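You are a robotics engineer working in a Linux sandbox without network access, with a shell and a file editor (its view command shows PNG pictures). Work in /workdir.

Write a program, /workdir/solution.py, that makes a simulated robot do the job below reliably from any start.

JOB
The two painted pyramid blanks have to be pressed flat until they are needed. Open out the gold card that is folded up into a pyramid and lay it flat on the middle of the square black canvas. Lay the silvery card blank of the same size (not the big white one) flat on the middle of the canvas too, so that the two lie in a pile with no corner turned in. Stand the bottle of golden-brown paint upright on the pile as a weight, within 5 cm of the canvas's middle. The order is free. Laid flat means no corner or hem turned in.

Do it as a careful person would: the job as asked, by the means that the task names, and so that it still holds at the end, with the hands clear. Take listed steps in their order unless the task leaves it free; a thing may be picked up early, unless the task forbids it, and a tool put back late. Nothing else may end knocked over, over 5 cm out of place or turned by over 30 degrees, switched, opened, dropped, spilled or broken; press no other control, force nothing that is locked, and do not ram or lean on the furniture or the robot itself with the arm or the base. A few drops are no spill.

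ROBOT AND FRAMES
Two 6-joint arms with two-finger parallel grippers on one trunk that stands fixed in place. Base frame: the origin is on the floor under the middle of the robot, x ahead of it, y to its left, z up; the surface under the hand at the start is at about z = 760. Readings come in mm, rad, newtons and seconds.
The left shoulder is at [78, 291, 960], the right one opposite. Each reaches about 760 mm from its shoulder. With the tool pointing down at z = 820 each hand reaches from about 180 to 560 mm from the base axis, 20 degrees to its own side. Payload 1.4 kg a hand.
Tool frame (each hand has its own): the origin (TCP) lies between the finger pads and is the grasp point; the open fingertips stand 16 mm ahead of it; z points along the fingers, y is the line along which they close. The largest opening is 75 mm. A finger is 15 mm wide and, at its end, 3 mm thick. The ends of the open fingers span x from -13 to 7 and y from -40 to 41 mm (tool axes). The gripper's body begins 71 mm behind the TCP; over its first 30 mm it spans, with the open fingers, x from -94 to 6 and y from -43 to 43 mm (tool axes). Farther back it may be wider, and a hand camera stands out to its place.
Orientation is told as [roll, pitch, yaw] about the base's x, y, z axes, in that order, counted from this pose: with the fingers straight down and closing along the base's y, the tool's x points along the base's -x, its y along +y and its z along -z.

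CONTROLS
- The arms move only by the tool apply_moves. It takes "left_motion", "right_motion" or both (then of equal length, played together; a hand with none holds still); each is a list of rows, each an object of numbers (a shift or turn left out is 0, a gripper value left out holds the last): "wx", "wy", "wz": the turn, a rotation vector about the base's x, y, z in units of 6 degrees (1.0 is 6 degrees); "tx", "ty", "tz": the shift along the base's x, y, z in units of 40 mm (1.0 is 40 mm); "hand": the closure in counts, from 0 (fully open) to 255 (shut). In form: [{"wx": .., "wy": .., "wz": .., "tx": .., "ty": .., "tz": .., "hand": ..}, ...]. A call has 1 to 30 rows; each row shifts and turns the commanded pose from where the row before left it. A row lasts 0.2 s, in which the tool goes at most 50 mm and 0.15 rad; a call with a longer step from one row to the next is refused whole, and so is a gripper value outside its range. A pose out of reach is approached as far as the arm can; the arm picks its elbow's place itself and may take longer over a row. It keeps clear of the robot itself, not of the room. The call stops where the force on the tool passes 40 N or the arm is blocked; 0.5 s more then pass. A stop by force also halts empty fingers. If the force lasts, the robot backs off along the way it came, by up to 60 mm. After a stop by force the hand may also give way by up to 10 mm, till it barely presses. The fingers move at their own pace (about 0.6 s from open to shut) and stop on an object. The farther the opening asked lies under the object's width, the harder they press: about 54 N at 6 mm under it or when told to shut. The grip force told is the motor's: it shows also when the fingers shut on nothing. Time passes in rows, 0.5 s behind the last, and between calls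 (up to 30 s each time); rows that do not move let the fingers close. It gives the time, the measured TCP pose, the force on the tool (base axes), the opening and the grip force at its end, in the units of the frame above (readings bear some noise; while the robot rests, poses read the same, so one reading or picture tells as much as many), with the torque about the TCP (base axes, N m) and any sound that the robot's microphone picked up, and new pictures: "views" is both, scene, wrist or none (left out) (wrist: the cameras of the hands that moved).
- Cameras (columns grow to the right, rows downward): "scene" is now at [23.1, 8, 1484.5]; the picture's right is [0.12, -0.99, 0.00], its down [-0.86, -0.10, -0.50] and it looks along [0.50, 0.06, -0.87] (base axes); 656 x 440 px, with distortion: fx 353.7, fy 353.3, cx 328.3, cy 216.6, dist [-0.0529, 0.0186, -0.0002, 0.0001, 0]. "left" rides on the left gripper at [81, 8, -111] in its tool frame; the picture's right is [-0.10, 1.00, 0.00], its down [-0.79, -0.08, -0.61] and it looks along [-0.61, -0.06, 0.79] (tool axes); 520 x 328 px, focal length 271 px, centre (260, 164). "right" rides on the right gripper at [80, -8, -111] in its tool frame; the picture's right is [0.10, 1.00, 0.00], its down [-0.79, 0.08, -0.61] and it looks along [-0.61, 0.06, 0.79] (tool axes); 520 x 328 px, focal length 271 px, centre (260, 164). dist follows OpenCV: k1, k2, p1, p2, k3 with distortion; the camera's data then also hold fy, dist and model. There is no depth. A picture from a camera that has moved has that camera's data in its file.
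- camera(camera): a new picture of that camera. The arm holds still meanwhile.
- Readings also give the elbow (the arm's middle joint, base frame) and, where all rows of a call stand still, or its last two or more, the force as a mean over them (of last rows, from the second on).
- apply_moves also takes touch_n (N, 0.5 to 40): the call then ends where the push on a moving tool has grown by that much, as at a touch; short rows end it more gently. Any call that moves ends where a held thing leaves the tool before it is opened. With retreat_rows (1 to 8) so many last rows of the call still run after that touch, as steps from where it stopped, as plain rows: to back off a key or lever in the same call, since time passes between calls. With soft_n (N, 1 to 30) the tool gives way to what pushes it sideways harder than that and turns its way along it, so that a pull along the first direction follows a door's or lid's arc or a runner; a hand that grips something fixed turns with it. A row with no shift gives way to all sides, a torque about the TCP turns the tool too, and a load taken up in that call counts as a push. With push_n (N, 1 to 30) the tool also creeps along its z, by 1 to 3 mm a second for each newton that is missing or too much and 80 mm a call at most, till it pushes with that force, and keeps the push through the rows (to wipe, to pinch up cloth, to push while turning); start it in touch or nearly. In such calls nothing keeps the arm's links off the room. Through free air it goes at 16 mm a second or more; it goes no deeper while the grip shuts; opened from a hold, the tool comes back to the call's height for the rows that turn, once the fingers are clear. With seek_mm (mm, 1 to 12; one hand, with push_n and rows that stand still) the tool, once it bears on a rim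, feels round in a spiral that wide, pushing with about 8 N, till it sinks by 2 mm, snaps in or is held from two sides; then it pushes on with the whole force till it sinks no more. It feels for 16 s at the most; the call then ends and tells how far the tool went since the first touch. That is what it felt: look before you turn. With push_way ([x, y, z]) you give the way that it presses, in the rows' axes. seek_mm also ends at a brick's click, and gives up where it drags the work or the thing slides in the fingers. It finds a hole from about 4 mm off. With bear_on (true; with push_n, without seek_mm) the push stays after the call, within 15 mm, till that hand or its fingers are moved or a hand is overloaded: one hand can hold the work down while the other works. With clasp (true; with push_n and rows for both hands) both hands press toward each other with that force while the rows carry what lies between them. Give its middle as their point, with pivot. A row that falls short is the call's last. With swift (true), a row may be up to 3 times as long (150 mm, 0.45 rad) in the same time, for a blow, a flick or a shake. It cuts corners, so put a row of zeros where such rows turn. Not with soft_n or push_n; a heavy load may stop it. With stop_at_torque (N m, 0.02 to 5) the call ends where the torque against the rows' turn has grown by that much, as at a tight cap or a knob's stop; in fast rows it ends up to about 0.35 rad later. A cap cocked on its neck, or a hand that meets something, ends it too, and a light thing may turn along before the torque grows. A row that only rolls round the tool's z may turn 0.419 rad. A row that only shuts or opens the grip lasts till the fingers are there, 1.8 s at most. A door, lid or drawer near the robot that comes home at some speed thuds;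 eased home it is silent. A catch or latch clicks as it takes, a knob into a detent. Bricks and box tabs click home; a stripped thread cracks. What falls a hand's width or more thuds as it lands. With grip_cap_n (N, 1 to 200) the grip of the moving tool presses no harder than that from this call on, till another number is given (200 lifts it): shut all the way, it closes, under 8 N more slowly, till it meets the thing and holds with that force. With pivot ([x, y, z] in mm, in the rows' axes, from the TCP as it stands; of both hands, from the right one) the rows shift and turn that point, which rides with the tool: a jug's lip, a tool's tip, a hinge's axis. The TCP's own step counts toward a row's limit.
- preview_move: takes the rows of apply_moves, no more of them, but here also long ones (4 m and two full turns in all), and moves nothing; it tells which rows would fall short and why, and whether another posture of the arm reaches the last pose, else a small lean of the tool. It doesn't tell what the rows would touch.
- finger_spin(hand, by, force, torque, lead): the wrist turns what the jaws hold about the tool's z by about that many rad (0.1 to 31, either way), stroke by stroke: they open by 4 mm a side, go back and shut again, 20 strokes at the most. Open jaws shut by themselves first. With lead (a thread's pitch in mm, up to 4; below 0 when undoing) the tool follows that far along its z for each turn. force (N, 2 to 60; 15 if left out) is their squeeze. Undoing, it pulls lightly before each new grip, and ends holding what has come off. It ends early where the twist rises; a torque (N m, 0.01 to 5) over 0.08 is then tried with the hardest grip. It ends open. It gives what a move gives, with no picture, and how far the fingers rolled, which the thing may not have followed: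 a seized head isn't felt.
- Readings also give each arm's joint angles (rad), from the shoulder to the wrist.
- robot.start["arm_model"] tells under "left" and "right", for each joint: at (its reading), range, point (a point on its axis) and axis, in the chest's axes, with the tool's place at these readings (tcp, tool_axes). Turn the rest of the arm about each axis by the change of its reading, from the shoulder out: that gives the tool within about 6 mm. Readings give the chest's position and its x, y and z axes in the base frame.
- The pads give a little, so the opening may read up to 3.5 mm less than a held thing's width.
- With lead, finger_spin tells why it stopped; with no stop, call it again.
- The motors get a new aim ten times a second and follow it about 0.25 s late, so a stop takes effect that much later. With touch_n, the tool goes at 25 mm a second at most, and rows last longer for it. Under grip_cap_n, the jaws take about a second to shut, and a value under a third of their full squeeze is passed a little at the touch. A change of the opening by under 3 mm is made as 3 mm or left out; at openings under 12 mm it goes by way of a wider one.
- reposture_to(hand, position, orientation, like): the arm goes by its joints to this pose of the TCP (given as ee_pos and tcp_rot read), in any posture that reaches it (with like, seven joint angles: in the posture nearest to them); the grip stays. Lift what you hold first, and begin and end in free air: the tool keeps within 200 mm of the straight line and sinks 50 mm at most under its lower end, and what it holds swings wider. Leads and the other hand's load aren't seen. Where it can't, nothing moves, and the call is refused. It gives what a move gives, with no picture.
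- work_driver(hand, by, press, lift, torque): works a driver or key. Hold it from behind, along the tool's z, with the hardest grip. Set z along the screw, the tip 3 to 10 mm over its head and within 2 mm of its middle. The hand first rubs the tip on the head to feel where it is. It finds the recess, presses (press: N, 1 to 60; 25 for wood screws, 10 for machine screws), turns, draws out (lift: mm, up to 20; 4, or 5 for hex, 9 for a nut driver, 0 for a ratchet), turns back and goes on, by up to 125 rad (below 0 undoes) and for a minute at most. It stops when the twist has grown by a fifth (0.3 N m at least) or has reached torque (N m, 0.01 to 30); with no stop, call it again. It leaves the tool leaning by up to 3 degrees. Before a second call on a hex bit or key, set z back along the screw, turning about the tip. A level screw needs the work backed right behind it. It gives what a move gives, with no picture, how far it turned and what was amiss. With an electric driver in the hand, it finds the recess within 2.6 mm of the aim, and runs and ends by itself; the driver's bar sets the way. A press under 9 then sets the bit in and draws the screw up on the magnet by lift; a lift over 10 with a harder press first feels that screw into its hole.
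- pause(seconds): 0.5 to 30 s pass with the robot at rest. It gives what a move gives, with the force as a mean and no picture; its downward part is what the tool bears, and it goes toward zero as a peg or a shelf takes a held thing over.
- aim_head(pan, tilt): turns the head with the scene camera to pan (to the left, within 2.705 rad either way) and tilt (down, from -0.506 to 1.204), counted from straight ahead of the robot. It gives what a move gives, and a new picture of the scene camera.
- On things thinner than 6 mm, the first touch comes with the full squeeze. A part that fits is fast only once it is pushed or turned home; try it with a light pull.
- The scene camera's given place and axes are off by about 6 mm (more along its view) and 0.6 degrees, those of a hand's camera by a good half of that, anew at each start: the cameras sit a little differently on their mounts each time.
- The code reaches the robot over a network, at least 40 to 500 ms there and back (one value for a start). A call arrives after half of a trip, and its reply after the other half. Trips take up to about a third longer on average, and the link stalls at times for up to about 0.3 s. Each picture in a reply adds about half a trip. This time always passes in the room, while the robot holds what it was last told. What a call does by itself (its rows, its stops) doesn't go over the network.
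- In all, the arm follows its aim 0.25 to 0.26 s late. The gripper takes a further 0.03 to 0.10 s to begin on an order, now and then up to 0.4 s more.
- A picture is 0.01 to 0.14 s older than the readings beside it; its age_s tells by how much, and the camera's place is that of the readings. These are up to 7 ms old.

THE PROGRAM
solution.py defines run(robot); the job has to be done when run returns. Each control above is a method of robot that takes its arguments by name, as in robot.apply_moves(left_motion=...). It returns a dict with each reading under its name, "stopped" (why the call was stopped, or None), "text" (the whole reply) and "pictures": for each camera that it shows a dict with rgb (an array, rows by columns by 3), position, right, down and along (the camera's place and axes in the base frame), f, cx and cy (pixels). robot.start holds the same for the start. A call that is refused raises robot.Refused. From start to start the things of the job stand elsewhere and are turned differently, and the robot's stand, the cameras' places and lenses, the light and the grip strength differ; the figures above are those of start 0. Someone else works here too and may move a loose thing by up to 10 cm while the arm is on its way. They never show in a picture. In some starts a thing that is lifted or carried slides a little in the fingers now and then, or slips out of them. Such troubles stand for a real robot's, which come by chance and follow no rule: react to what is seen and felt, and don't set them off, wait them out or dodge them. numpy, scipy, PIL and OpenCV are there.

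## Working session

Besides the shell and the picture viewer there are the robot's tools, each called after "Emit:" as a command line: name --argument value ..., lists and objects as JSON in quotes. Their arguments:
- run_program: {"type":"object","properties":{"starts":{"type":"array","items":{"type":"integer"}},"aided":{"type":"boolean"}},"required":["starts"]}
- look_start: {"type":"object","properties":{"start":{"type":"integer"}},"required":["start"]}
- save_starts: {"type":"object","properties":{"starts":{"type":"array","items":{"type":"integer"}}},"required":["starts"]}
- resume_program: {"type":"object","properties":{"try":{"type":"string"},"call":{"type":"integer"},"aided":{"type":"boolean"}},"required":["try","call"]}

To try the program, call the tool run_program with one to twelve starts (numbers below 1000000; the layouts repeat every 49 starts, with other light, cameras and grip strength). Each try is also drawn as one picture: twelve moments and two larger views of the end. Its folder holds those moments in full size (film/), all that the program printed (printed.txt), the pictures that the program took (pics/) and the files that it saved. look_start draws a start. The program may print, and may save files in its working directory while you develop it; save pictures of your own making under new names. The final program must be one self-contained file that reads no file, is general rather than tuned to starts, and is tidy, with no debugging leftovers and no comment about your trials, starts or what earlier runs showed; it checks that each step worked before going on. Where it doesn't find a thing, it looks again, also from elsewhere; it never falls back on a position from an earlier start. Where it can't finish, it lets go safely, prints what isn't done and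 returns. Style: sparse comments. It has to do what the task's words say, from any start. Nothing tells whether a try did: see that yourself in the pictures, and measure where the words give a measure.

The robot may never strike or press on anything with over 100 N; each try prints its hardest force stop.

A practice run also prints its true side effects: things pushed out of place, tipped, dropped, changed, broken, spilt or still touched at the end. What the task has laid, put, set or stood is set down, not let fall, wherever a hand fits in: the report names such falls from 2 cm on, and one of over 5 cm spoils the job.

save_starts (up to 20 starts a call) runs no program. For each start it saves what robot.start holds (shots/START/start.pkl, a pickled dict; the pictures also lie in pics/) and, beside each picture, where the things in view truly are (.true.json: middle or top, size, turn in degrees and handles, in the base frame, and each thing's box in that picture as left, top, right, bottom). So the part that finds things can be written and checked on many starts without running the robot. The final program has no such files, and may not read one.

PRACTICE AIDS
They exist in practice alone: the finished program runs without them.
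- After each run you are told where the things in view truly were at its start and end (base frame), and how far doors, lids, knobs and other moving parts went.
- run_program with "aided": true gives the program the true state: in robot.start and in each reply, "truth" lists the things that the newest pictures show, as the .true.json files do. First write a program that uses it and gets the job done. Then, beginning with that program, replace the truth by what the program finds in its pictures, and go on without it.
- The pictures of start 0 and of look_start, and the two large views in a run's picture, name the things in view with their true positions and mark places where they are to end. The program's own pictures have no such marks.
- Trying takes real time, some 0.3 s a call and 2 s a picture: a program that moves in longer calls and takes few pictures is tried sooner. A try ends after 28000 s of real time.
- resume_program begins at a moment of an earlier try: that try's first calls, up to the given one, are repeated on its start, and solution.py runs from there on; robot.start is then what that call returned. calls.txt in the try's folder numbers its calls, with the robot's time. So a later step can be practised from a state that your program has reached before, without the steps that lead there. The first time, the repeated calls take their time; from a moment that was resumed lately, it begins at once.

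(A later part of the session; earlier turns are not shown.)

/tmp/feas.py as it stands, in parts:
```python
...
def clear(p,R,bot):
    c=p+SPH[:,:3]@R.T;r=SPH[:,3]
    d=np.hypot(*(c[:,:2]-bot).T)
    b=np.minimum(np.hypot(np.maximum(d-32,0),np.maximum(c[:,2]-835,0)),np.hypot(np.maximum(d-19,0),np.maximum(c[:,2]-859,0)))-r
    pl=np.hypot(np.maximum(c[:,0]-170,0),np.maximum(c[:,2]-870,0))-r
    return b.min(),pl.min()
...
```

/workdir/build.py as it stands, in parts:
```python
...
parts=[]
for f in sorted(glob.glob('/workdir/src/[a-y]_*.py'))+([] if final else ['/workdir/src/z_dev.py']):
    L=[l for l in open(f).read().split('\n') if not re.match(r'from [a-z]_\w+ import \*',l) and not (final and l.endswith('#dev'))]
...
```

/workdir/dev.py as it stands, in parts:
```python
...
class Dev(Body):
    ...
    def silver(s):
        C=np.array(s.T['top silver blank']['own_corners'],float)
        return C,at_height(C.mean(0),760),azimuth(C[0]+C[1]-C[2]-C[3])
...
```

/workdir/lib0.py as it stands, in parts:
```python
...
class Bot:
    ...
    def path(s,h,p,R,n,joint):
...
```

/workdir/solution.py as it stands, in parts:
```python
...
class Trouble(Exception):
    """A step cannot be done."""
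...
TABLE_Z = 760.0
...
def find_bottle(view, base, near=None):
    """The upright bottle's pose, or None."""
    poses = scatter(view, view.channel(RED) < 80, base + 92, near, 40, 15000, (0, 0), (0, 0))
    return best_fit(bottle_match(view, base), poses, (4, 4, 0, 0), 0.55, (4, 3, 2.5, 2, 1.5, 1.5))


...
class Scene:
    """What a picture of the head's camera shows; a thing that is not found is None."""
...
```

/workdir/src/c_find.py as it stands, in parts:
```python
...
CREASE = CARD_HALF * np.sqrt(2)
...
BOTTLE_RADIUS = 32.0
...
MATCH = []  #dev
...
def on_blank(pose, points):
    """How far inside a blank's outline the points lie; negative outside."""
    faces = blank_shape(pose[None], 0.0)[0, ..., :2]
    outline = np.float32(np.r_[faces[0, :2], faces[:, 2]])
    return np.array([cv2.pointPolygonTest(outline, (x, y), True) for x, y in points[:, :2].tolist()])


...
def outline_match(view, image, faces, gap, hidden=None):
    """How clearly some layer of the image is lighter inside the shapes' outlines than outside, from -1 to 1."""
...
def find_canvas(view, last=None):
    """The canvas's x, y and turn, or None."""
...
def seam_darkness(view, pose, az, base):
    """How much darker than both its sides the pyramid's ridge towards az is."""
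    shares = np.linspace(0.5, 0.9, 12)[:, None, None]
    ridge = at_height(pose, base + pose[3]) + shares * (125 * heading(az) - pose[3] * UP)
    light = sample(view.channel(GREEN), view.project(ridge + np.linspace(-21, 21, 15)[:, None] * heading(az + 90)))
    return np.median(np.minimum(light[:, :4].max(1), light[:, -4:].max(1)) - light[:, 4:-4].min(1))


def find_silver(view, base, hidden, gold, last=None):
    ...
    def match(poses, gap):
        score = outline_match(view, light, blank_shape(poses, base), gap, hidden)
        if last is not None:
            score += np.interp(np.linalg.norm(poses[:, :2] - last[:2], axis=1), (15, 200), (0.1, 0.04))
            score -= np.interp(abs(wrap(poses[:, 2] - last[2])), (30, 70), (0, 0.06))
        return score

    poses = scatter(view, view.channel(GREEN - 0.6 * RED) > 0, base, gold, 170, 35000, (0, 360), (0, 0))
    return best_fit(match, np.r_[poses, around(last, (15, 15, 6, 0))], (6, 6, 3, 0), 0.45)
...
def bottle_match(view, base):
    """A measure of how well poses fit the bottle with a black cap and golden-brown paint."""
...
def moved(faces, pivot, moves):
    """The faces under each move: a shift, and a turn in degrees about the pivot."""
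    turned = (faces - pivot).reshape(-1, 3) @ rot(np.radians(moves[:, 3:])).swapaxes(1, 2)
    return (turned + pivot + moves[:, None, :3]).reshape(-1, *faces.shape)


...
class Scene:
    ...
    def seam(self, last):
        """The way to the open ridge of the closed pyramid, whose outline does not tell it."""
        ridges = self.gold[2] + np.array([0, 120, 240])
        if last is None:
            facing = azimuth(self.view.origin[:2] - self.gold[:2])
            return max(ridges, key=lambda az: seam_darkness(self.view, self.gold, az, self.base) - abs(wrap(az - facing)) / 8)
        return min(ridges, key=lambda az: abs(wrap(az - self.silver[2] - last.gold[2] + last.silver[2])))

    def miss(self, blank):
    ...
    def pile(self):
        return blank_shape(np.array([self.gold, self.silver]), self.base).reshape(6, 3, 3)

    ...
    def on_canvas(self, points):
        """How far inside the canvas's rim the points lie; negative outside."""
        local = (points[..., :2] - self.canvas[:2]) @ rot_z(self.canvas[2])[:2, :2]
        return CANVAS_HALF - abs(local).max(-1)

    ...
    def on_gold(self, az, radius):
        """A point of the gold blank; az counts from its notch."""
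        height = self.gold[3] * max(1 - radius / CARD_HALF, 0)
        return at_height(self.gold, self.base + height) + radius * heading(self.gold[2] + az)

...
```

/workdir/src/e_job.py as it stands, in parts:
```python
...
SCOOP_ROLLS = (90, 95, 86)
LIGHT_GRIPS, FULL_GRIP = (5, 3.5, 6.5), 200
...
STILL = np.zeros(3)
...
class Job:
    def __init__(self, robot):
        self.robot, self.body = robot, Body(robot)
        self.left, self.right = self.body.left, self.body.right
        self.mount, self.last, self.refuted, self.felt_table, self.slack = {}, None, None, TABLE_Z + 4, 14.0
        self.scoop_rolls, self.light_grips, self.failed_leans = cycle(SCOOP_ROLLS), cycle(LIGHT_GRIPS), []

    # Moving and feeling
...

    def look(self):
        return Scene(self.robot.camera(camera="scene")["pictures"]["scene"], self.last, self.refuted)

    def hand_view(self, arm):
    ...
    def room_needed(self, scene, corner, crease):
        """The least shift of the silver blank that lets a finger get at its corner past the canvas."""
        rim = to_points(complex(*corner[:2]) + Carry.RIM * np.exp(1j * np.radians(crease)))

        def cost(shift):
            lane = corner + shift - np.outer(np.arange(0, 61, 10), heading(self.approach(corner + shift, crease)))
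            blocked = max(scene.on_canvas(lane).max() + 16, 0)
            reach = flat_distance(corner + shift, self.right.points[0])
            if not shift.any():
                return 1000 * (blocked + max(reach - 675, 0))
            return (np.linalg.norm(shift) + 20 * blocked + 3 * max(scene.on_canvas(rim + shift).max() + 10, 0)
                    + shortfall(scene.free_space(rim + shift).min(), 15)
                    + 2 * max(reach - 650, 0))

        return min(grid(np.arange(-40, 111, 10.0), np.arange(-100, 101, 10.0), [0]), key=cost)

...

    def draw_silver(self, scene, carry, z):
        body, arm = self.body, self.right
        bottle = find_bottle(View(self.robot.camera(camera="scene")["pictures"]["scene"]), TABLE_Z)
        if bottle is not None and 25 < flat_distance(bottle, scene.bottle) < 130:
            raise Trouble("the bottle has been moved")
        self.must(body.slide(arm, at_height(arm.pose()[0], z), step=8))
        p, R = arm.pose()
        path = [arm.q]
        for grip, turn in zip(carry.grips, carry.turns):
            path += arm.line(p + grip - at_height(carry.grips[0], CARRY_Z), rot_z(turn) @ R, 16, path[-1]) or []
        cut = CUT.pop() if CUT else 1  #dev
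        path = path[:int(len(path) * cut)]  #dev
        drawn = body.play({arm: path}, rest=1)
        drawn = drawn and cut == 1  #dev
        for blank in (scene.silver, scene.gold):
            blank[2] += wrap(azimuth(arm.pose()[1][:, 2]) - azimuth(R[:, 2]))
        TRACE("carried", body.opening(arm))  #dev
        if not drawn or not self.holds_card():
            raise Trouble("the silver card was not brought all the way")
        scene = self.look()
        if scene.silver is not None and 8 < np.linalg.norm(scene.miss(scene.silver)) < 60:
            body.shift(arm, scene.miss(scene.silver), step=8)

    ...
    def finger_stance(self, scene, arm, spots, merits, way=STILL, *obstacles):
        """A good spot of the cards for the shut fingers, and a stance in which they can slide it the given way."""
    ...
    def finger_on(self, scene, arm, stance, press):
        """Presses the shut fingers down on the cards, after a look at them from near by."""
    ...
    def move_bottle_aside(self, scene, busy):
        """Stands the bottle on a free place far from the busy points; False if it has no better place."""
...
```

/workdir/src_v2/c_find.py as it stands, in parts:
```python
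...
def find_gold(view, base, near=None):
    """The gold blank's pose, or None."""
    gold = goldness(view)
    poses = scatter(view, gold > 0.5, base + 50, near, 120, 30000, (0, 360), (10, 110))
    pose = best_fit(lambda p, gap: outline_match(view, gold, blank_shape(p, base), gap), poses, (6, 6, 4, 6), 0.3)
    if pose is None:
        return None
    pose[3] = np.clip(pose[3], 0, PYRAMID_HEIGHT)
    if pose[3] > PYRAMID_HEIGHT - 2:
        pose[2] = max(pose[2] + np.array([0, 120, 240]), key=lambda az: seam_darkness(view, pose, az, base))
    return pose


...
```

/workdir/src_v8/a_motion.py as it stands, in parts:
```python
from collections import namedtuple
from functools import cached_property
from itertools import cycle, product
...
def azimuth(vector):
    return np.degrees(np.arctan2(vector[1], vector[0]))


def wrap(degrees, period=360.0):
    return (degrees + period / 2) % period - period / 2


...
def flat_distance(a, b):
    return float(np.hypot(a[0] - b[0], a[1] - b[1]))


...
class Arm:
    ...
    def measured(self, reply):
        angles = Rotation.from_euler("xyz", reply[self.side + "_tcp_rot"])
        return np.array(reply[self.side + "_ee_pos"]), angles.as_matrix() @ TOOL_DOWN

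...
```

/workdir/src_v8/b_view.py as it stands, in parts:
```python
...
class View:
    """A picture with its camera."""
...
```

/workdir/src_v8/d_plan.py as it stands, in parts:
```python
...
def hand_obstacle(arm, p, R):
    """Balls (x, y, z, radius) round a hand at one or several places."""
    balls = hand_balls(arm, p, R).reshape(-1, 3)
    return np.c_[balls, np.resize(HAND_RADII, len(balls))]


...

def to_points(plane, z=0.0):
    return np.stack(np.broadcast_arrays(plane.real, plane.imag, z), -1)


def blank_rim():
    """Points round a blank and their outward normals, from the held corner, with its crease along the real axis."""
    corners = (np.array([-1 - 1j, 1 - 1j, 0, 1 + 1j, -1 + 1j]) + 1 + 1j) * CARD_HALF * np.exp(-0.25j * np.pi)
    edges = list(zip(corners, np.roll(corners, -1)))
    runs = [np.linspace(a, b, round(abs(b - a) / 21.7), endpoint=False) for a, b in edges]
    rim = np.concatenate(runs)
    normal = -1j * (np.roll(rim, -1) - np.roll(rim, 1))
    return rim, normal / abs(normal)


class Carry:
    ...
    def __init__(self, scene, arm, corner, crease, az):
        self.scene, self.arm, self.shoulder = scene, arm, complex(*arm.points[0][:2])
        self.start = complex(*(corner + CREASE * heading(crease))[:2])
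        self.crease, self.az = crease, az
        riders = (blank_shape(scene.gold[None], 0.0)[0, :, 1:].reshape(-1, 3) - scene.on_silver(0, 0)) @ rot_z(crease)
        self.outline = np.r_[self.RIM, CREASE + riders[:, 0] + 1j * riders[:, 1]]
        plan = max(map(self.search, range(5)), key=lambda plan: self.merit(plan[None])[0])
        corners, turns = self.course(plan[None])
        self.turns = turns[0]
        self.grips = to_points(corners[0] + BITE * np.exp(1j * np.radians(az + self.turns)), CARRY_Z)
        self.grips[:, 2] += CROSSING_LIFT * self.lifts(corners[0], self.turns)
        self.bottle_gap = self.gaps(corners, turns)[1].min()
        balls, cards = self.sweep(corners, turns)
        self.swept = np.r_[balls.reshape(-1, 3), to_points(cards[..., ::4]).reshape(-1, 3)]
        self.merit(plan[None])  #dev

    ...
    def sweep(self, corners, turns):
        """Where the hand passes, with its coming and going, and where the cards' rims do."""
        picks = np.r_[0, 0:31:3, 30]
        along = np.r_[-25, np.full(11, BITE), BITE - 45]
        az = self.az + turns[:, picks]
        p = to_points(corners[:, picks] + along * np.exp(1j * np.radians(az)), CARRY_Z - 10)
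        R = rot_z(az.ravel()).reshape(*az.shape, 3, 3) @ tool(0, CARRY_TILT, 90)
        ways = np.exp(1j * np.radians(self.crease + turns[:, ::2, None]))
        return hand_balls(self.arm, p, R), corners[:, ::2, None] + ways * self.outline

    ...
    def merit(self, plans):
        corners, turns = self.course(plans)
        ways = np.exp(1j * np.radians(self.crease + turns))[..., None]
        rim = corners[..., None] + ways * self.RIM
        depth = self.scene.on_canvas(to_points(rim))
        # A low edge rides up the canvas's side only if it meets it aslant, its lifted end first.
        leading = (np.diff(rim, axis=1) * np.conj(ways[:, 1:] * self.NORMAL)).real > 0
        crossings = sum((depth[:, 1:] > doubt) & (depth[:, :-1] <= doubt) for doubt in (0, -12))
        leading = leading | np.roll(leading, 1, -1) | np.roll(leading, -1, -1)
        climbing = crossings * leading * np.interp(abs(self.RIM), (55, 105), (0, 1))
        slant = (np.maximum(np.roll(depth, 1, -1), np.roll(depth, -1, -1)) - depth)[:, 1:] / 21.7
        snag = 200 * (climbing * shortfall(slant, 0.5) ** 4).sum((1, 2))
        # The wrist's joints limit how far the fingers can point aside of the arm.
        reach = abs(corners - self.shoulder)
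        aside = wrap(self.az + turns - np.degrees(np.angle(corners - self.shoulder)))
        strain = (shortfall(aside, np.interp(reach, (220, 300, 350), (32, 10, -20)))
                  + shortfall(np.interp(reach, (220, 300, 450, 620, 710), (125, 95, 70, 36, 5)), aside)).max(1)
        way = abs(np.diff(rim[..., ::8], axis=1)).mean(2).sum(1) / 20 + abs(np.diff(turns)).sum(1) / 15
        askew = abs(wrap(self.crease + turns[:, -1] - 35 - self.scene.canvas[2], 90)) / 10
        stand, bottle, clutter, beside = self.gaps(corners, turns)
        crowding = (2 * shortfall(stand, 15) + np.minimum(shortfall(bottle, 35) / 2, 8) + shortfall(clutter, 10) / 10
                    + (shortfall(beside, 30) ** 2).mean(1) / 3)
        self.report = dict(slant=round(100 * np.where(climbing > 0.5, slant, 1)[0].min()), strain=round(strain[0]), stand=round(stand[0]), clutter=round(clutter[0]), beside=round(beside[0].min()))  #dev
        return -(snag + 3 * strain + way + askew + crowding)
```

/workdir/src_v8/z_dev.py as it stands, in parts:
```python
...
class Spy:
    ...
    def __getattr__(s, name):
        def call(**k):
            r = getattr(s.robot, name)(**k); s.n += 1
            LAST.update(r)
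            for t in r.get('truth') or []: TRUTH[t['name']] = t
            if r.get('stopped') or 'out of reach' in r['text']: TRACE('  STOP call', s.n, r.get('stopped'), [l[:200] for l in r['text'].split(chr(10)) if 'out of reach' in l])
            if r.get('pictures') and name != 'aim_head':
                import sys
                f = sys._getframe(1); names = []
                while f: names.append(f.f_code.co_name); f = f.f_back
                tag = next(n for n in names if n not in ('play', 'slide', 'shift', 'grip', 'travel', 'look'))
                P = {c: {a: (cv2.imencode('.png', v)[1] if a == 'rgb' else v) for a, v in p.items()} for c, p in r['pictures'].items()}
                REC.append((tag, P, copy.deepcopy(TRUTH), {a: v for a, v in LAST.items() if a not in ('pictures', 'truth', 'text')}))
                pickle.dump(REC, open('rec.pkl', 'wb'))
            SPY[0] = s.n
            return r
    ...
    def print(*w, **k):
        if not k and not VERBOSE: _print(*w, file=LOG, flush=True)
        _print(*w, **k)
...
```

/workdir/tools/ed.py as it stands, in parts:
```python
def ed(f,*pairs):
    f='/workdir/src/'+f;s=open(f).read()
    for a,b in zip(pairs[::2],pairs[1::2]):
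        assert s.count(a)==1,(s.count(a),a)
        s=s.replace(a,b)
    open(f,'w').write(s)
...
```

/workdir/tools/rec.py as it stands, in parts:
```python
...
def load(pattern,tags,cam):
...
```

```bash
cd /workdir && cut -c1-200 runs/052_start145/log.txt; echo; cut -c1-200 runs/053_start146/log.txt
```

```text
[3] LOOK can [287.  20.  17.] sil [-2, 10, 43, 0] gold [-23, -6, 231, 28] bot [99, -155, 794] [0.61 0.49 0.72 0.72 0.73 0.49]
    TRUE 
mount [-1.8  5.4  0.4]
bottle tilt 15 miss [ 5. -4. 53.] 0.52
bottle tilt 15 miss [ 2.  4. 86.] 0.53
cap 36.2
bottle over 35.8 sag 1 0 true z 12.0 tilt 24 at [ 113. -220.]
touch right tip z 844 lag -3 held 7 now 0.5
[24] LOOK can [287.  20.  17.] sil [-2, 11, 43, 0] gold [-23, -6, 231, 27] bot [114, -208, 760] [0.61 0.77 0.72 0.73 0.58]
    TRUE can [291  27] sil [-3 14] c20 az 43 top 21 open 1.0 gold [-25  -7] c15 az -128 top 45 open 1.0 w [514 386] bot [ 109 -206] z 0.0 tilt 0
gold shift left stance -90 40 [-3. -4. -3.] spot [49. 29.] cost [13. 10.] 0.55
touch left tip z 784 lag -2 held 9 now 0.6
bottle tilt 30 miss [10.  5. 87.] 0.81
bottle tilt 30 miss [-7.  2. 34.] 0.78
bottle tilt 30 miss [-0.  0. 22.] 0.79
bottle tilt 30 miss [1. 0. 0.] 0.78
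cap 35.8
bottle over 35.8 sag 2 7 true z 29.0 tilt 2 at [-28.  -2.]
touch right tip z 856 lag -6 held 12 now 0.8
[58] LOOK can [287.  20.  17.] sil [-4, 14, 42, 0] gold [-24, -9, 231, 0] bot [-17, 12, 778] [0.59 0.85 0.86 0.67 0.69 0.58]
    TRUE can [291  27] sil [-3 14] c20 az 42 top 19 open 1.0 gold [-27 -10] c16 az -128 top 21 open 1.0 w [514 386] bot [-21  10] z 17.0 tilt 0
Done.

[3] LOOK can [ 440. -110.   75.] sil [5, 15, 54, 0] gold [-4, -12, 245, 28] bot [180, -73, 760] [0.87 0.76 0.82 0.85 0.54]
    TRUE 
gold shift left stance -20 40 [ 2. -5. 11.] spot [-4. 67.] cost [8. 8.] 0.66
touch left tip z 788 lag 0 held 12 now 0.5
mount [-0.6 -1.6 -0.7]
Trouble: the bottle is not where it was
[18] LOOK can [ 441. -110.   75.] sil [4, 14, 55, 0] gold [-4, -13, 246, 27] bot [149, -65, 795] [0.87 0.77 0.77 0.82 0.85 0.63]
    TRUE can [ 447 -100] sil [ 9 11] c8 az 56 top 21 open 1.0 gold [ -2 -18] c5 az -114 top 44 open 1.0 w [303 353] bot [187 -77] z -10.0 tilt 90
bottle tilt 40 miss [-6. 19. 54.] 0.55
bottle tilt 40 miss [ 2. -6. 90.] 0.53
cap 35.6
bottle over 35.6 sag 5 9 true z 2.0 tilt 18 at [207. -89.]
touch right tip z 857 lag -7 held 6 now -1.3
Trouble: a pose is out of reach
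[38] LOOK can [ 441. -110.   75.] sil [6, 14, 55, 0] gold [-4, -14, 246, 27] bot [209, -88, 760] [0.87 0.85 0.82 0.85 0.63]
    TRUE can [ 447 -100] sil [ 9 11] c8 az 56 top 21 open 1.0 gold [ -2 -18] c5 az -114 top 44 open 1.0 w [303 353] bot [202 -88] z 0.0 tilt 0
gold shift left stance -20 30 [ 4. -7.  7.] spot [-4. 66.] cost [7. 4.] 0.69
touch left tip z 787 lag -1 held 11 now 0.4
bottle tilt 38 miss [-5. 13. 74.] 0.8
bottle tilt 38 miss [ 2.  3. 39.] 0.78
bottle tilt 38 miss [ 1. -1. 24.] 0.76
bottle tilt 38 miss [ 1. -1.  1.] 0.78
cap 35.9
bottle over 35.9 sag 9 3 true z 43.0 tilt 2 at [-16. -14.]
touch right tip z 866 lag -7 held 8 now 0.2
[75] LOOK can [ 441. -110.   75.] sil [10, 9, 54, 0] gold [0, -22, 245, 0] bot [-7, -5, 778] [0.87 0.73 0.75 0.76 0.8  0.62]
    TRUE can [ 447 -100] sil [14  7] c11 az 55 top 19 open 1.0 gold [  1 -25] c12 az -115 top 22 open 1.0 w [303 353] bot [-7 -8] z 17.0 tilt 0
Done.
```

```bash
cd /workdir && cat > /tmp/scan.py <<'E'
import glob,pickle,numpy as np
n=0
for r in sorted(glob.glob('/workdir/runs/0*')):
    try: R=pickle.load(open(r+'/rec.pkl','rb'))
    except Exception: continue
    if not R or len(R[0])!=4: continue
    n+=1;prev={};touched=False;ptag=None
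    for tag,P,T,rep in R:
        if not isinstance(T,dict): break
        for k,t in T.items():
            if 'centre' not in t: continue
            c=np.array(t['centre'][:2],float)
            if k in prev and np.linalg.norm(c-prev[k])>14:
                if 'silver' in k or 'gold pyramid' in k:
                    if tag in('hover_at_corner','scoop_corner') and ptag in ('survey','hover_at_corner','scoop_corner','_run'): print(r[-12:],ptag,tag,k,(c-prev[k]).round())
                elif 'gold paint' in k and 'dish' not in k:
                    if not touched and 'bottle' in k: print(r[-12:],ptag,tag,k,(c-prev[k]).round())
                else: print(r[-12:],ptag,tag,k,(c-prev[k]).round())
            prev[k]=c
        if tag=='take_bottle' and rep.get('right_opening',0)>70 and ptag=='take_bottle': touched=True
        ptag=tag
print(n)
E
python /tmp/scan.py | tail -70
```

```text
/024_start87 survey scoop_corner top silver blank [24.  5.]
026_start100 survey hover_at_corner top silver blank [17. -7.]
026_start100 take_bottle survey black canvas panel [-16.  15.]
026_start104 touch_down draw_silver strip of clear tape [  0. -32.]
026_start106 survey hover_at_corner top silver blank [16.  2.]
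026_start112 survey hover_at_corner top silver blank [45. -2.]
026_start117 survey hover_at_corner folded gold pyramid [63. -9.]
026_start117 survey hover_at_corner top silver blank [64. -8.]
032_start101 survey hover_at_corner top silver blank [17.  0.]
032_start101 PEEK survey strip of clear tape [  0. -32.]
032_start103 survey hover_at_corner folded gold pyramid [ 61. -19.]
032_start103 survey hover_at_corner top silver blank [ 62. -13.]
032_start110 PEEK survey strip of clear tape [ 0. 32.]
032_start112 survey hover_at_corner top silver blank [22. -7.]
032_start117 survey hover_at_corner folded gold pyramid [56. -9.]
032_start117 survey hover_at_corner top silver blank [57. -8.]
/032_start99 survey hover_at_corner top silver blank [15.  0.]
033_start108 survey hover_at_corner folded gold pyramid [45. -1.]
033_start108 survey hover_at_corner top silver blank [45.  0.]
033_start111 survey hover_at_corner folded gold pyramid [21. -7.]
033_start111 survey hover_at_corner top silver blank [31. -9.]
033_start113 survey hover_at_corner top silver blank [37. -3.]
034_start111 survey hover_at_corner folded gold pyramid [24. -6.]
034_start111 survey hover_at_corner top silver blank [33. -8.]
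034_start114 survey hover_at_corner top silver blank [15. -2.]
034_start115 survey hover_at_corner folded gold pyramid [ 24. -10.]
034_start115 survey hover_at_corner top silver blank [ 25. -10.]
034_start116 survey hover_at_corner folded gold pyramid [16. -8.]
034_start116 survey hover_at_corner top silver blank [17. -8.]
034_start118 survey hover_at_corner folded gold pyramid [21. -1.]
034_start118 survey hover_at_corner top silver blank [47.  1.]
034_start125 survey hover_at_corner folded gold pyramid [22. -2.]
034_start125 survey hover_at_corner top silver blank [35. -4.]
034_start135 draw_silver draw_silver black canvas panel [-101.  -22.]
035_start135 draw_silver draw_silver black canvas panel [-21.  -1.]
035_start135 draw_silver draw_silver black canvas panel [-25.  -3.]
035_start135 draw_silver draw_silver black canvas panel [-27.  -5.]
035_start135 draw_silver draw_silver black canvas panel [-34.  -9.]
038_start121 PEEK survey strip of clear tape [ 0. 32.]
038_start123 survey hover_at_corner folded gold pyramid [ 32. -32.]
038_start123 survey hover_at_corner top silver blank [ 33. -29.]
038_start127 survey hover_at_corner folded gold pyramid [ 15. -14.]
038_start127 survey hover_at_corner top silver blank [ 24. -19.]
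038_start128 survey survey strip of clear tape [  0. -32.]
038_start135 draw_silver draw_silver black canvas panel [-63.   5.]
039_start135 draw_silver draw_silver black canvas panel [-19.   3.]
039_start135 draw_silver draw_silver black canvas panel [-31.   0.]
041_start131 survey hover_at_corner top silver blank [17.  0.]
041_start132 survey hover_at_corner folded gold pyramid [46. -2.]
041_start132 survey hover_at_corner top silver blank [47. -2.]
041_start133 survey hover_at_corner folded gold pyramid [ 16. -10.]
041_start133 survey hover_at_corner top silver blank [ 33. -18.]
041_start134 finger_on survey strip of clear tape [  0. -64.]
041_start134 PEEK survey strip of clear tape [ 0. 32.]
041_start134 PEEK survey strip of clear tape [ 0. 32.]
044_start136 survey hover_at_corner top silver blank [24.  6.]
044_start138 survey hover_at_corner folded gold pyramid [18.  4.]
044_start138 survey hover_at_corner top silver blank [48.  9.]
044_start139 survey hover_at_corner folded gold pyramid [22. 11.]
044_start139 survey hover_at_corner top silver blank [25.  9.]
044_start140 survey hover_at_corner top silver blank [36.  0.]
044_start141 survey hover_at_corner top silver blank [28.  2.]
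046_start136 PEEK PEEK gold paint bottle [ 25. -24.]
051_start139 survey hover_at_corner folded gold pyramid [22.  7.]
051_start139 survey hover_at_corner top silver blank [25.  6.]
051_start142 survey hover_at_corner folded gold pyramid [35. -3.]
051_start142 survey hover_at_corner top silver blank [36. -2.]
051_start144 survey hover_at_corner folded gold pyramid [43.  3.]
051_start144 survey hover_at_corner top silver blank [46.  1.]
104
```

```bash
cd /workdir && cat > /tmp/tc.py <<'E'
import sys,pickle,time,glob
sys.path[:0]=['/workdir/src','/workdir/tools']
from c_find import *
from rec import load
from multiprocessing import Pool
def one(pat):
    D=load(pat,'survey|draw_silver','scene');out=[]
    for a,b in zip(D,D[1:]):
        if a[1]=='survey' and b[1]=='draw_silver':
            c=find_canvas(View(a[2]));MATCH.clear();d=find_canvas(View(b[2]),c)
            e=find_canvas(View(b[2]),c+[60,60,0])
            out.append((pat,None if d is None else round(flat_distance(c,d)),round(MATCH[0],2),None if e is None else round(flat_distance(c,e))))
    return out[:1]
pats=[r.split('/')[-1] for pre in ('032','034','038','041','044','051') for r in sorted(glob.glob('/workdir/runs/'+pre+'_*'))]
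with Pool(2) as P: R=sum(P.map(one,pats),[])
print(len(R));print([(r[0][-3:],r[1],float(r[2]),r[3]) for r in R])
E
time OMP_NUM_THREADS=1 python /tmp/tc.py
```

```text
48
[('100', 0, 0.97, 0), ('101', 0, 0.93, 0), ('103', 0, 0.93, 0), ('110', 0, 0.62, 1), ('112', 0, 0.81, 0), ('117', 1, 0.97, 1), ('t98', 1, 0.84, 1), ('t99', 0, 0.97, 0), ('108', 0, 0.75, 1), ('111', 1, 0.94, 1), ('114', 0, 0.89, 0), ('115', 0, 0.8, 0), ('116', 0, 0.87, 1), ('118', 0, 0.9, 0), ('119', 0, 0.89, 1), ('120', 0, 0.68, 0), ('125', 1, 0.97, 1), ('135', 0, 0.9, 0), ('120', 0, 0.65, 0), ('121', 0, 0.65, 1), ('122', 3, 0.59, 3), ('123', 0, 0.87, 0), ('124', 0, 0.79, 0), ('126', 0, 0.82, 1), ('127', 1, 0.95, 1), ('128', 0, 0.79, 0), ('129', 1, 0.64, 0), ('135', 0, 0.89, 0), ('120', 0, 0.66, 1), ('128', 0, 0.79, 0), ('130', 0, 0.86, 0), ('131', 0, 0.69, 0), ('132', 1, 0.94, 1), ('133', 3, 0.9, 3), ('134', 0, 0.95, 0), ('135', 0, 0.9, 0), ('136', 0, 0.83, 0), ('137', 0, 0.67, 0), ('138', 0, 0.72, 0), ('139', 0, 0.85, 1), ('140', 0, 0.84, 0), ('141', 0, 0.72, 1), ('139', 1, 0.85, 1), ('142', 0, 0.97, 1), ('143', 0, 0.84, 0), ('144', 0, 0.97, 0), ('145', 1, 0.64, 1), ('146', 0, 0.59, 0)]
real	0m19.771s
user	0m36.219s
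sys	0m1.263s
```

```bash
cd /workdir && python - <<'E'
import sys
sys.path.insert(0,'tools')
from ed import ed
ed('e_job.py',
"""    def draw_silver(self, scene, carry, z):
        body, arm = self.body, self.right
        bottle = find_bottle(View(self.robot.camera(camera="scene")["pictures"]["scene"]), TABLE_Z)
        if bottle is not None and 25 < flat_distance(bottle, scene.bottle) < 130:
            raise Trouble("the bottle has been moved")
""","""    def check_unmoved(self, scene):
        view = View(self.picture())
        for name, before, now in (("canvas", scene.canvas, find_canvas(view, scene.canvas)),
                                  ("bottle", scene.bottle, find_bottle(view, TABLE_Z))):
            if now is not None and 25 < flat_distance(now, before) < 130:
                raise Trouble(f"the {name} has been moved")

    def draw_silver(self, scene, carry, z):
        body, arm = self.body, self.right
        self.check_unmoved(scene)
""",
"""    def look(self):
        return Scene(self.robot.camera(camera="scene")["pictures"]["scene"], self.last, self.refuted)
""","""    def picture(self):
        return self.robot.camera(camera="scene")["pictures"]["scene"]

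    def look(self):
        return Scene(self.picture(), self.last, self.refuted)
""")
ed('z_dev.py',"'travel', 'look'))","'travel', 'look', 'picture'))")
E
python build.py final && awk 'length>120{print FILENAME": "FNR": "length": "$0}' solution.py; python -m pyflakes solution.py 2>&1 | head; python - <<'E'
import ast,re
s=open('/workdir/solution.py').read();t=ast.parse(s)
names=set()
for n in ast.walk(t):
    if isinstance(n,(ast.FunctionDef,ast.ClassDef)): names.add(n.name)
    if isinstance(n,ast.Attribute) and isinstance(n.ctx,ast.Store): names.add(n.attr)
    if isinstance(n,ast.Name) and isinstance(n.ctx,ast.Store): names.add(n.id)
    if isinstance(n,ast.arg): names.add(n.arg)
print([n for n in names if len(re.findall(r'\b'+n+r'\b',s))<2])
# unused locals and arguments
for f in ast.walk(t):
    if isinstance(f,ast.FunctionDef):
        st={n.id for n in ast.walk(f) if isinstance(n,ast.Name) and isinstance(n.ctx,ast.Store)}|{a.arg for a in f.args.args}
        ld={n.id for n in ast.walk(f) if isinstance(n,ast.Name) and isinstance(n.ctx,ast.Load)}
        if st-ld-{'_','self'}: print(f.name,st-ld)
E
```

```text
solution.py: 403: 123:     depth = normal.reshape(len(faces), -1, 2) @ pixels.swapaxes(1, 2) - (normal * faces).sum(-1).reshape(len(faces), -1, 1)
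solution.py: 461: 126:     return np.empty((0, len(spread))) if pose is None else np.random.default_rng(5).normal(pose, spread, (count, len(spread)))
solution.py: 531: 137:     poses, match = np.c_[x - 35 * np.sin(way), y + 35 * np.cos(way), lean * np.cos(way), lean * np.sin(way)], bottle_match(view, TABLE_Z)
solution.py: 550: 123:         return outline_match(view, image, moved(faces, pivot, moves), gap, hidden) - 0.05 * ((moves / spread) ** 2).mean(1)
solution.py: 614: 126:             return max(ridges, key=lambda az: seam_darkness(self.view, self.gold, az, self.base) - abs(wrap(az - facing)) / 8)
solution.py: 752: 121:     """A way to draw the silver blank onto the canvas by a corner, so that no low edge runs against the canvas's side."""
solution.py: 791: 121:         goals = complex(*self.scene.canvas[:2]) + APEX_OFFSET * np.exp(1j * np.radians(self.crease - 45 + turns[:, -1:]))
solution.py: 792: 121:         centres = self.start + self.SHARES * (goals - self.start) + (plans[:, 5:9] + 1j * plans[:, 9:]) @ self.BLEND[1:5]
solution.py: 798: 129:         depth = self.scene.on_canvas(to_points(corners[:, None] + np.exp(1j * np.radians(self.crease + turns))[:, None] * edges))
solution.py: 956: 121:         return View(self.body.reply["pictures"][arm.side], arm.measured(self.body.reply)[1] @ self.mount.get(arm, STILL))
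solution.py: 1160: 124:         margin = np.min([over_silver, on_blank(scene.gold, spots), scene.on_canvas(spots), scene.on_canvas(spots + way)], 0)
solution.py: 1174: 128:         pin = self.finger_stance(scene, self.right, pins, 4 * margins, STILL, hand_obstacle(self.left, coming.places, coming.R))
solution.py: 1339: 121:         if scene.on_canvas(scene.bottle) > -BOTTLE_RADIUS and self.move_bottle_aside(scene, scene.pile().reshape(-1, 3)):
python3.13: No module named pyflakes
['run']
```

```bash
cd /workdir && cp -r src src_v9pre && python - <<'E'
import sys,re
sys.path.insert(0,'tools')
from ed import ed
ed('a_motion.py',
"from collections import namedtuple\n",
'''"""Presses the two pyramid blanks flat on the canvas, under the paint bottle.

The gold pyramid stands on the silver blank, so both are drawn onto the canvas together by the silver one's corner.
There the pyramid is pressed open, the cards are slid to the middle, and the bottle is stood on them.
Each step is chosen from a new look at the table. Lengths are in mm; angles are in degrees, except those of joints.
"""
from collections import namedtuple
''')
ed('c_find.py',
"""    depth = normal.reshape(len(faces), -1, 2) @ pixels.swapaxes(1, 2) - (normal * faces).sum(-1).reshape(len(faces), -1, 1)
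""","""    offset = (normal * faces).sum(-1).reshape(len(faces), -1, 1)
    depth = normal.reshape(len(faces), -1, 2) @ pixels.swapaxes(1, 2) - offset
""",
"""    return np.empty((0, len(spread))) if pose is None else np.random.default_rng(5).normal(pose, spread, (count, len(spread)))
""","""    if pose is None:
        return np.empty((0, len(spread)))
    return np.random.default_rng(5).normal(pose, spread, (count, len(spread)))
""",
"""    poses, match = np.c_[x - 35 * np.sin(way), y + 35 * np.cos(way), lean * np.cos(way), lean * np.sin(way)], bottle_match(view, TABLE_Z)
""","""    poses = np.c_[x - 35 * np.sin(way), y + 35 * np.cos(way), lean * np.cos(way), lean * np.sin(way)]
    match = bottle_match(view, TABLE_Z)
""",
"""        return outline_match(view, image, moved(faces, pivot, moves), gap, hidden) - 0.05 * ((moves / spread) ** 2).mean(1)
""","""        score = outline_match(view, image, moved(faces, pivot, moves), gap, hidden)
        return score - 0.05 * ((moves / spread) ** 2).mean(1)
""",
"""        if last is None:
            facing = azimuth(self.view.origin[:2] - self.gold[:2])
            return max(ridges, key=lambda az: seam_darkness(self.view, self.gold, az, self.base) - abs(wrap(az - facing)) / 8)
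        return min(ridges, key=lambda az: abs(wrap(az - self.silver[2] - last.gold[2] + last.silver[2])))
""","""        if last is not None:
            return min(ridges, key=lambda az: abs(wrap(az - self.silver[2] - last.gold[2] + last.silver[2])))
        darkness = [seam_darkness(self.view, self.gold, az, self.base) for az in ridges]
        facing = azimuth(self.view.origin[:2] - self.gold[:2])
        return ridges[np.argmax(darkness - abs(wrap(ridges - facing)) / 8)]
""")
ed('d_plan.py',
"""def to_points(plane, z=0.0):
""","""def unit(degrees):
    \"\"\"A direction on the table as a complex number.\"\"\"
    return np.exp(1j * np.radians(degrees))


def to_points(plane, z=0.0):
""",
"""    \"\"\"A way to draw the silver blank onto the canvas by a corner, so that no low edge runs against the canvas's side.\"\"\"""",
"""    \"\"\"A way to draw the silver blank onto the canvas by a corner, with no low edge running against its side.\"\"\"""",
"np.exp(-0.25j * np.pi)","unit(-45)",
"np.exp(1j * np.radians(az + self.turns))","unit(az + self.turns)",
"np.exp(1j * np.radians(self.crease - 45 + turns[:, -1:]))","unit(self.crease - 45 + turns[:, -1:])",
"""        centres = self.start + self.SHARES * (goals - self.start) + (plans[:, 5:9] + 1j * plans[:, 9:]) @ self.BLEND[1:5]
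        return centres - CREASE * np.exp(1j * np.radians(self.crease + turns)), turns""",
"""        offsets = (plans[:, 5:9] + 1j * plans[:, 9:]) @ self.BLEND[1:5]
        return self.start + self.SHARES * (goals - self.start) + offsets - CREASE * unit(self.crease + turns), turns""",
"np.exp(1j * np.radians(self.crease + turns))[:, None] * edges","unit(self.crease + turns)[:, None] * edges",
"np.exp(1j * np.radians(az))","unit(az)",
"np.exp(1j * np.radians(self.crease + turns[:, ::2, None]))","unit(self.crease + turns[:, ::2, None])",
"np.exp(1j * np.radians(self.crease + turns))[..., None]","unit(self.crease + turns)[..., None]")
ed('e_job.py',
"np.exp(1j * np.radians(crease))","unit(crease)",
"""        return View(self.body.reply["pictures"][arm.side], arm.measured(self.body.reply)[1] @ self.mount.get(arm, STILL))
""","""        reply = self.body.reply
        return View(reply["pictures"][arm.side], arm.measured(reply)[1] @ self.mount.get(arm, STILL))
""",
"""        margin = np.min([over_silver, on_blank(scene.gold, spots), scene.on_canvas(spots), scene.on_canvas(spots + way)], 0)
        return spots, 3 * np.minimum(margin, 25) - np.linalg.norm(spots - scene.on_gold(180, 40), axis=1) / 2
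""","""        margins = [over_silver, on_blank(scene.gold, spots), scene.on_canvas(spots), scene.on_canvas(spots + way)]
        off_best = np.linalg.norm(spots - scene.on_gold(180, 40), axis=1)
        return spots, 3 * np.minimum(np.min(margins, 0), 25) - off_best / 2
""",
"""        pin = self.finger_stance(scene, self.right, pins, 4 * margins, STILL, hand_obstacle(self.left, coming.places, coming.R))
        self.finger_on(scene, self.right, pin, 9)
""","""        left_hand = hand_obstacle(self.left, coming.places, coming.R)
        self.finger_on(scene, self.right, self.finger_stance(scene, self.right, pins, 4 * margins, STILL, left_hand), 9)
""",
"""        if scene.on_canvas(scene.bottle) > -BOTTLE_RADIUS and self.move_bottle_aside(scene, scene.pile().reshape(-1, 3)):
""","""        in_the_way = scene.on_canvas(scene.bottle) > -BOTTLE_RADIUS
        if in_the_way and self.move_bottle_aside(scene, scene.pile().reshape(-1, 3)):
""",
"""        self.mount, self.last, self.refuted, self.felt_table, self.slack = {}, None, None, TABLE_Z + 4, 14.0
        self.scoop_rolls, self.light_grips, self.failed_leans = cycle(SCOOP_ROLLS), cycle(LIGHT_GRIPS), []
""","""        self.last = self.refuted = None
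        self.mount, self.failed_leans = {}, []
        self.felt_table, self.slack = TABLE_Z + 4, 14.0
        self.scoop_rolls, self.light_grips = cycle(SCOOP_ROLLS), cycle(LIGHT_GRIPS)
""")
E
python build.py final && awk 'length>120{print FILENAME": "FNR": "length": "$0}' solution.py; wc solution.py; grep -n "TRACE\|PEEK\|MATCH\|COST\|CUT\b\|#" solution.py
```

```text
 1397  8350 68807 solution.py
841:        # A low edge rides up the canvas's side only if it meets it aslant, its lifted end first.
848:        # The wrist's joints limit how far the fingers can point aside of the arm.
880:    # Moving and feeling
955:    # Looking
992:    # Drawing the silver blank onto the canvas, with the pyramid riding on it
1129:    # Pressing and sliding the cards
1199:    # The bottle
1344:    # The whole job
```

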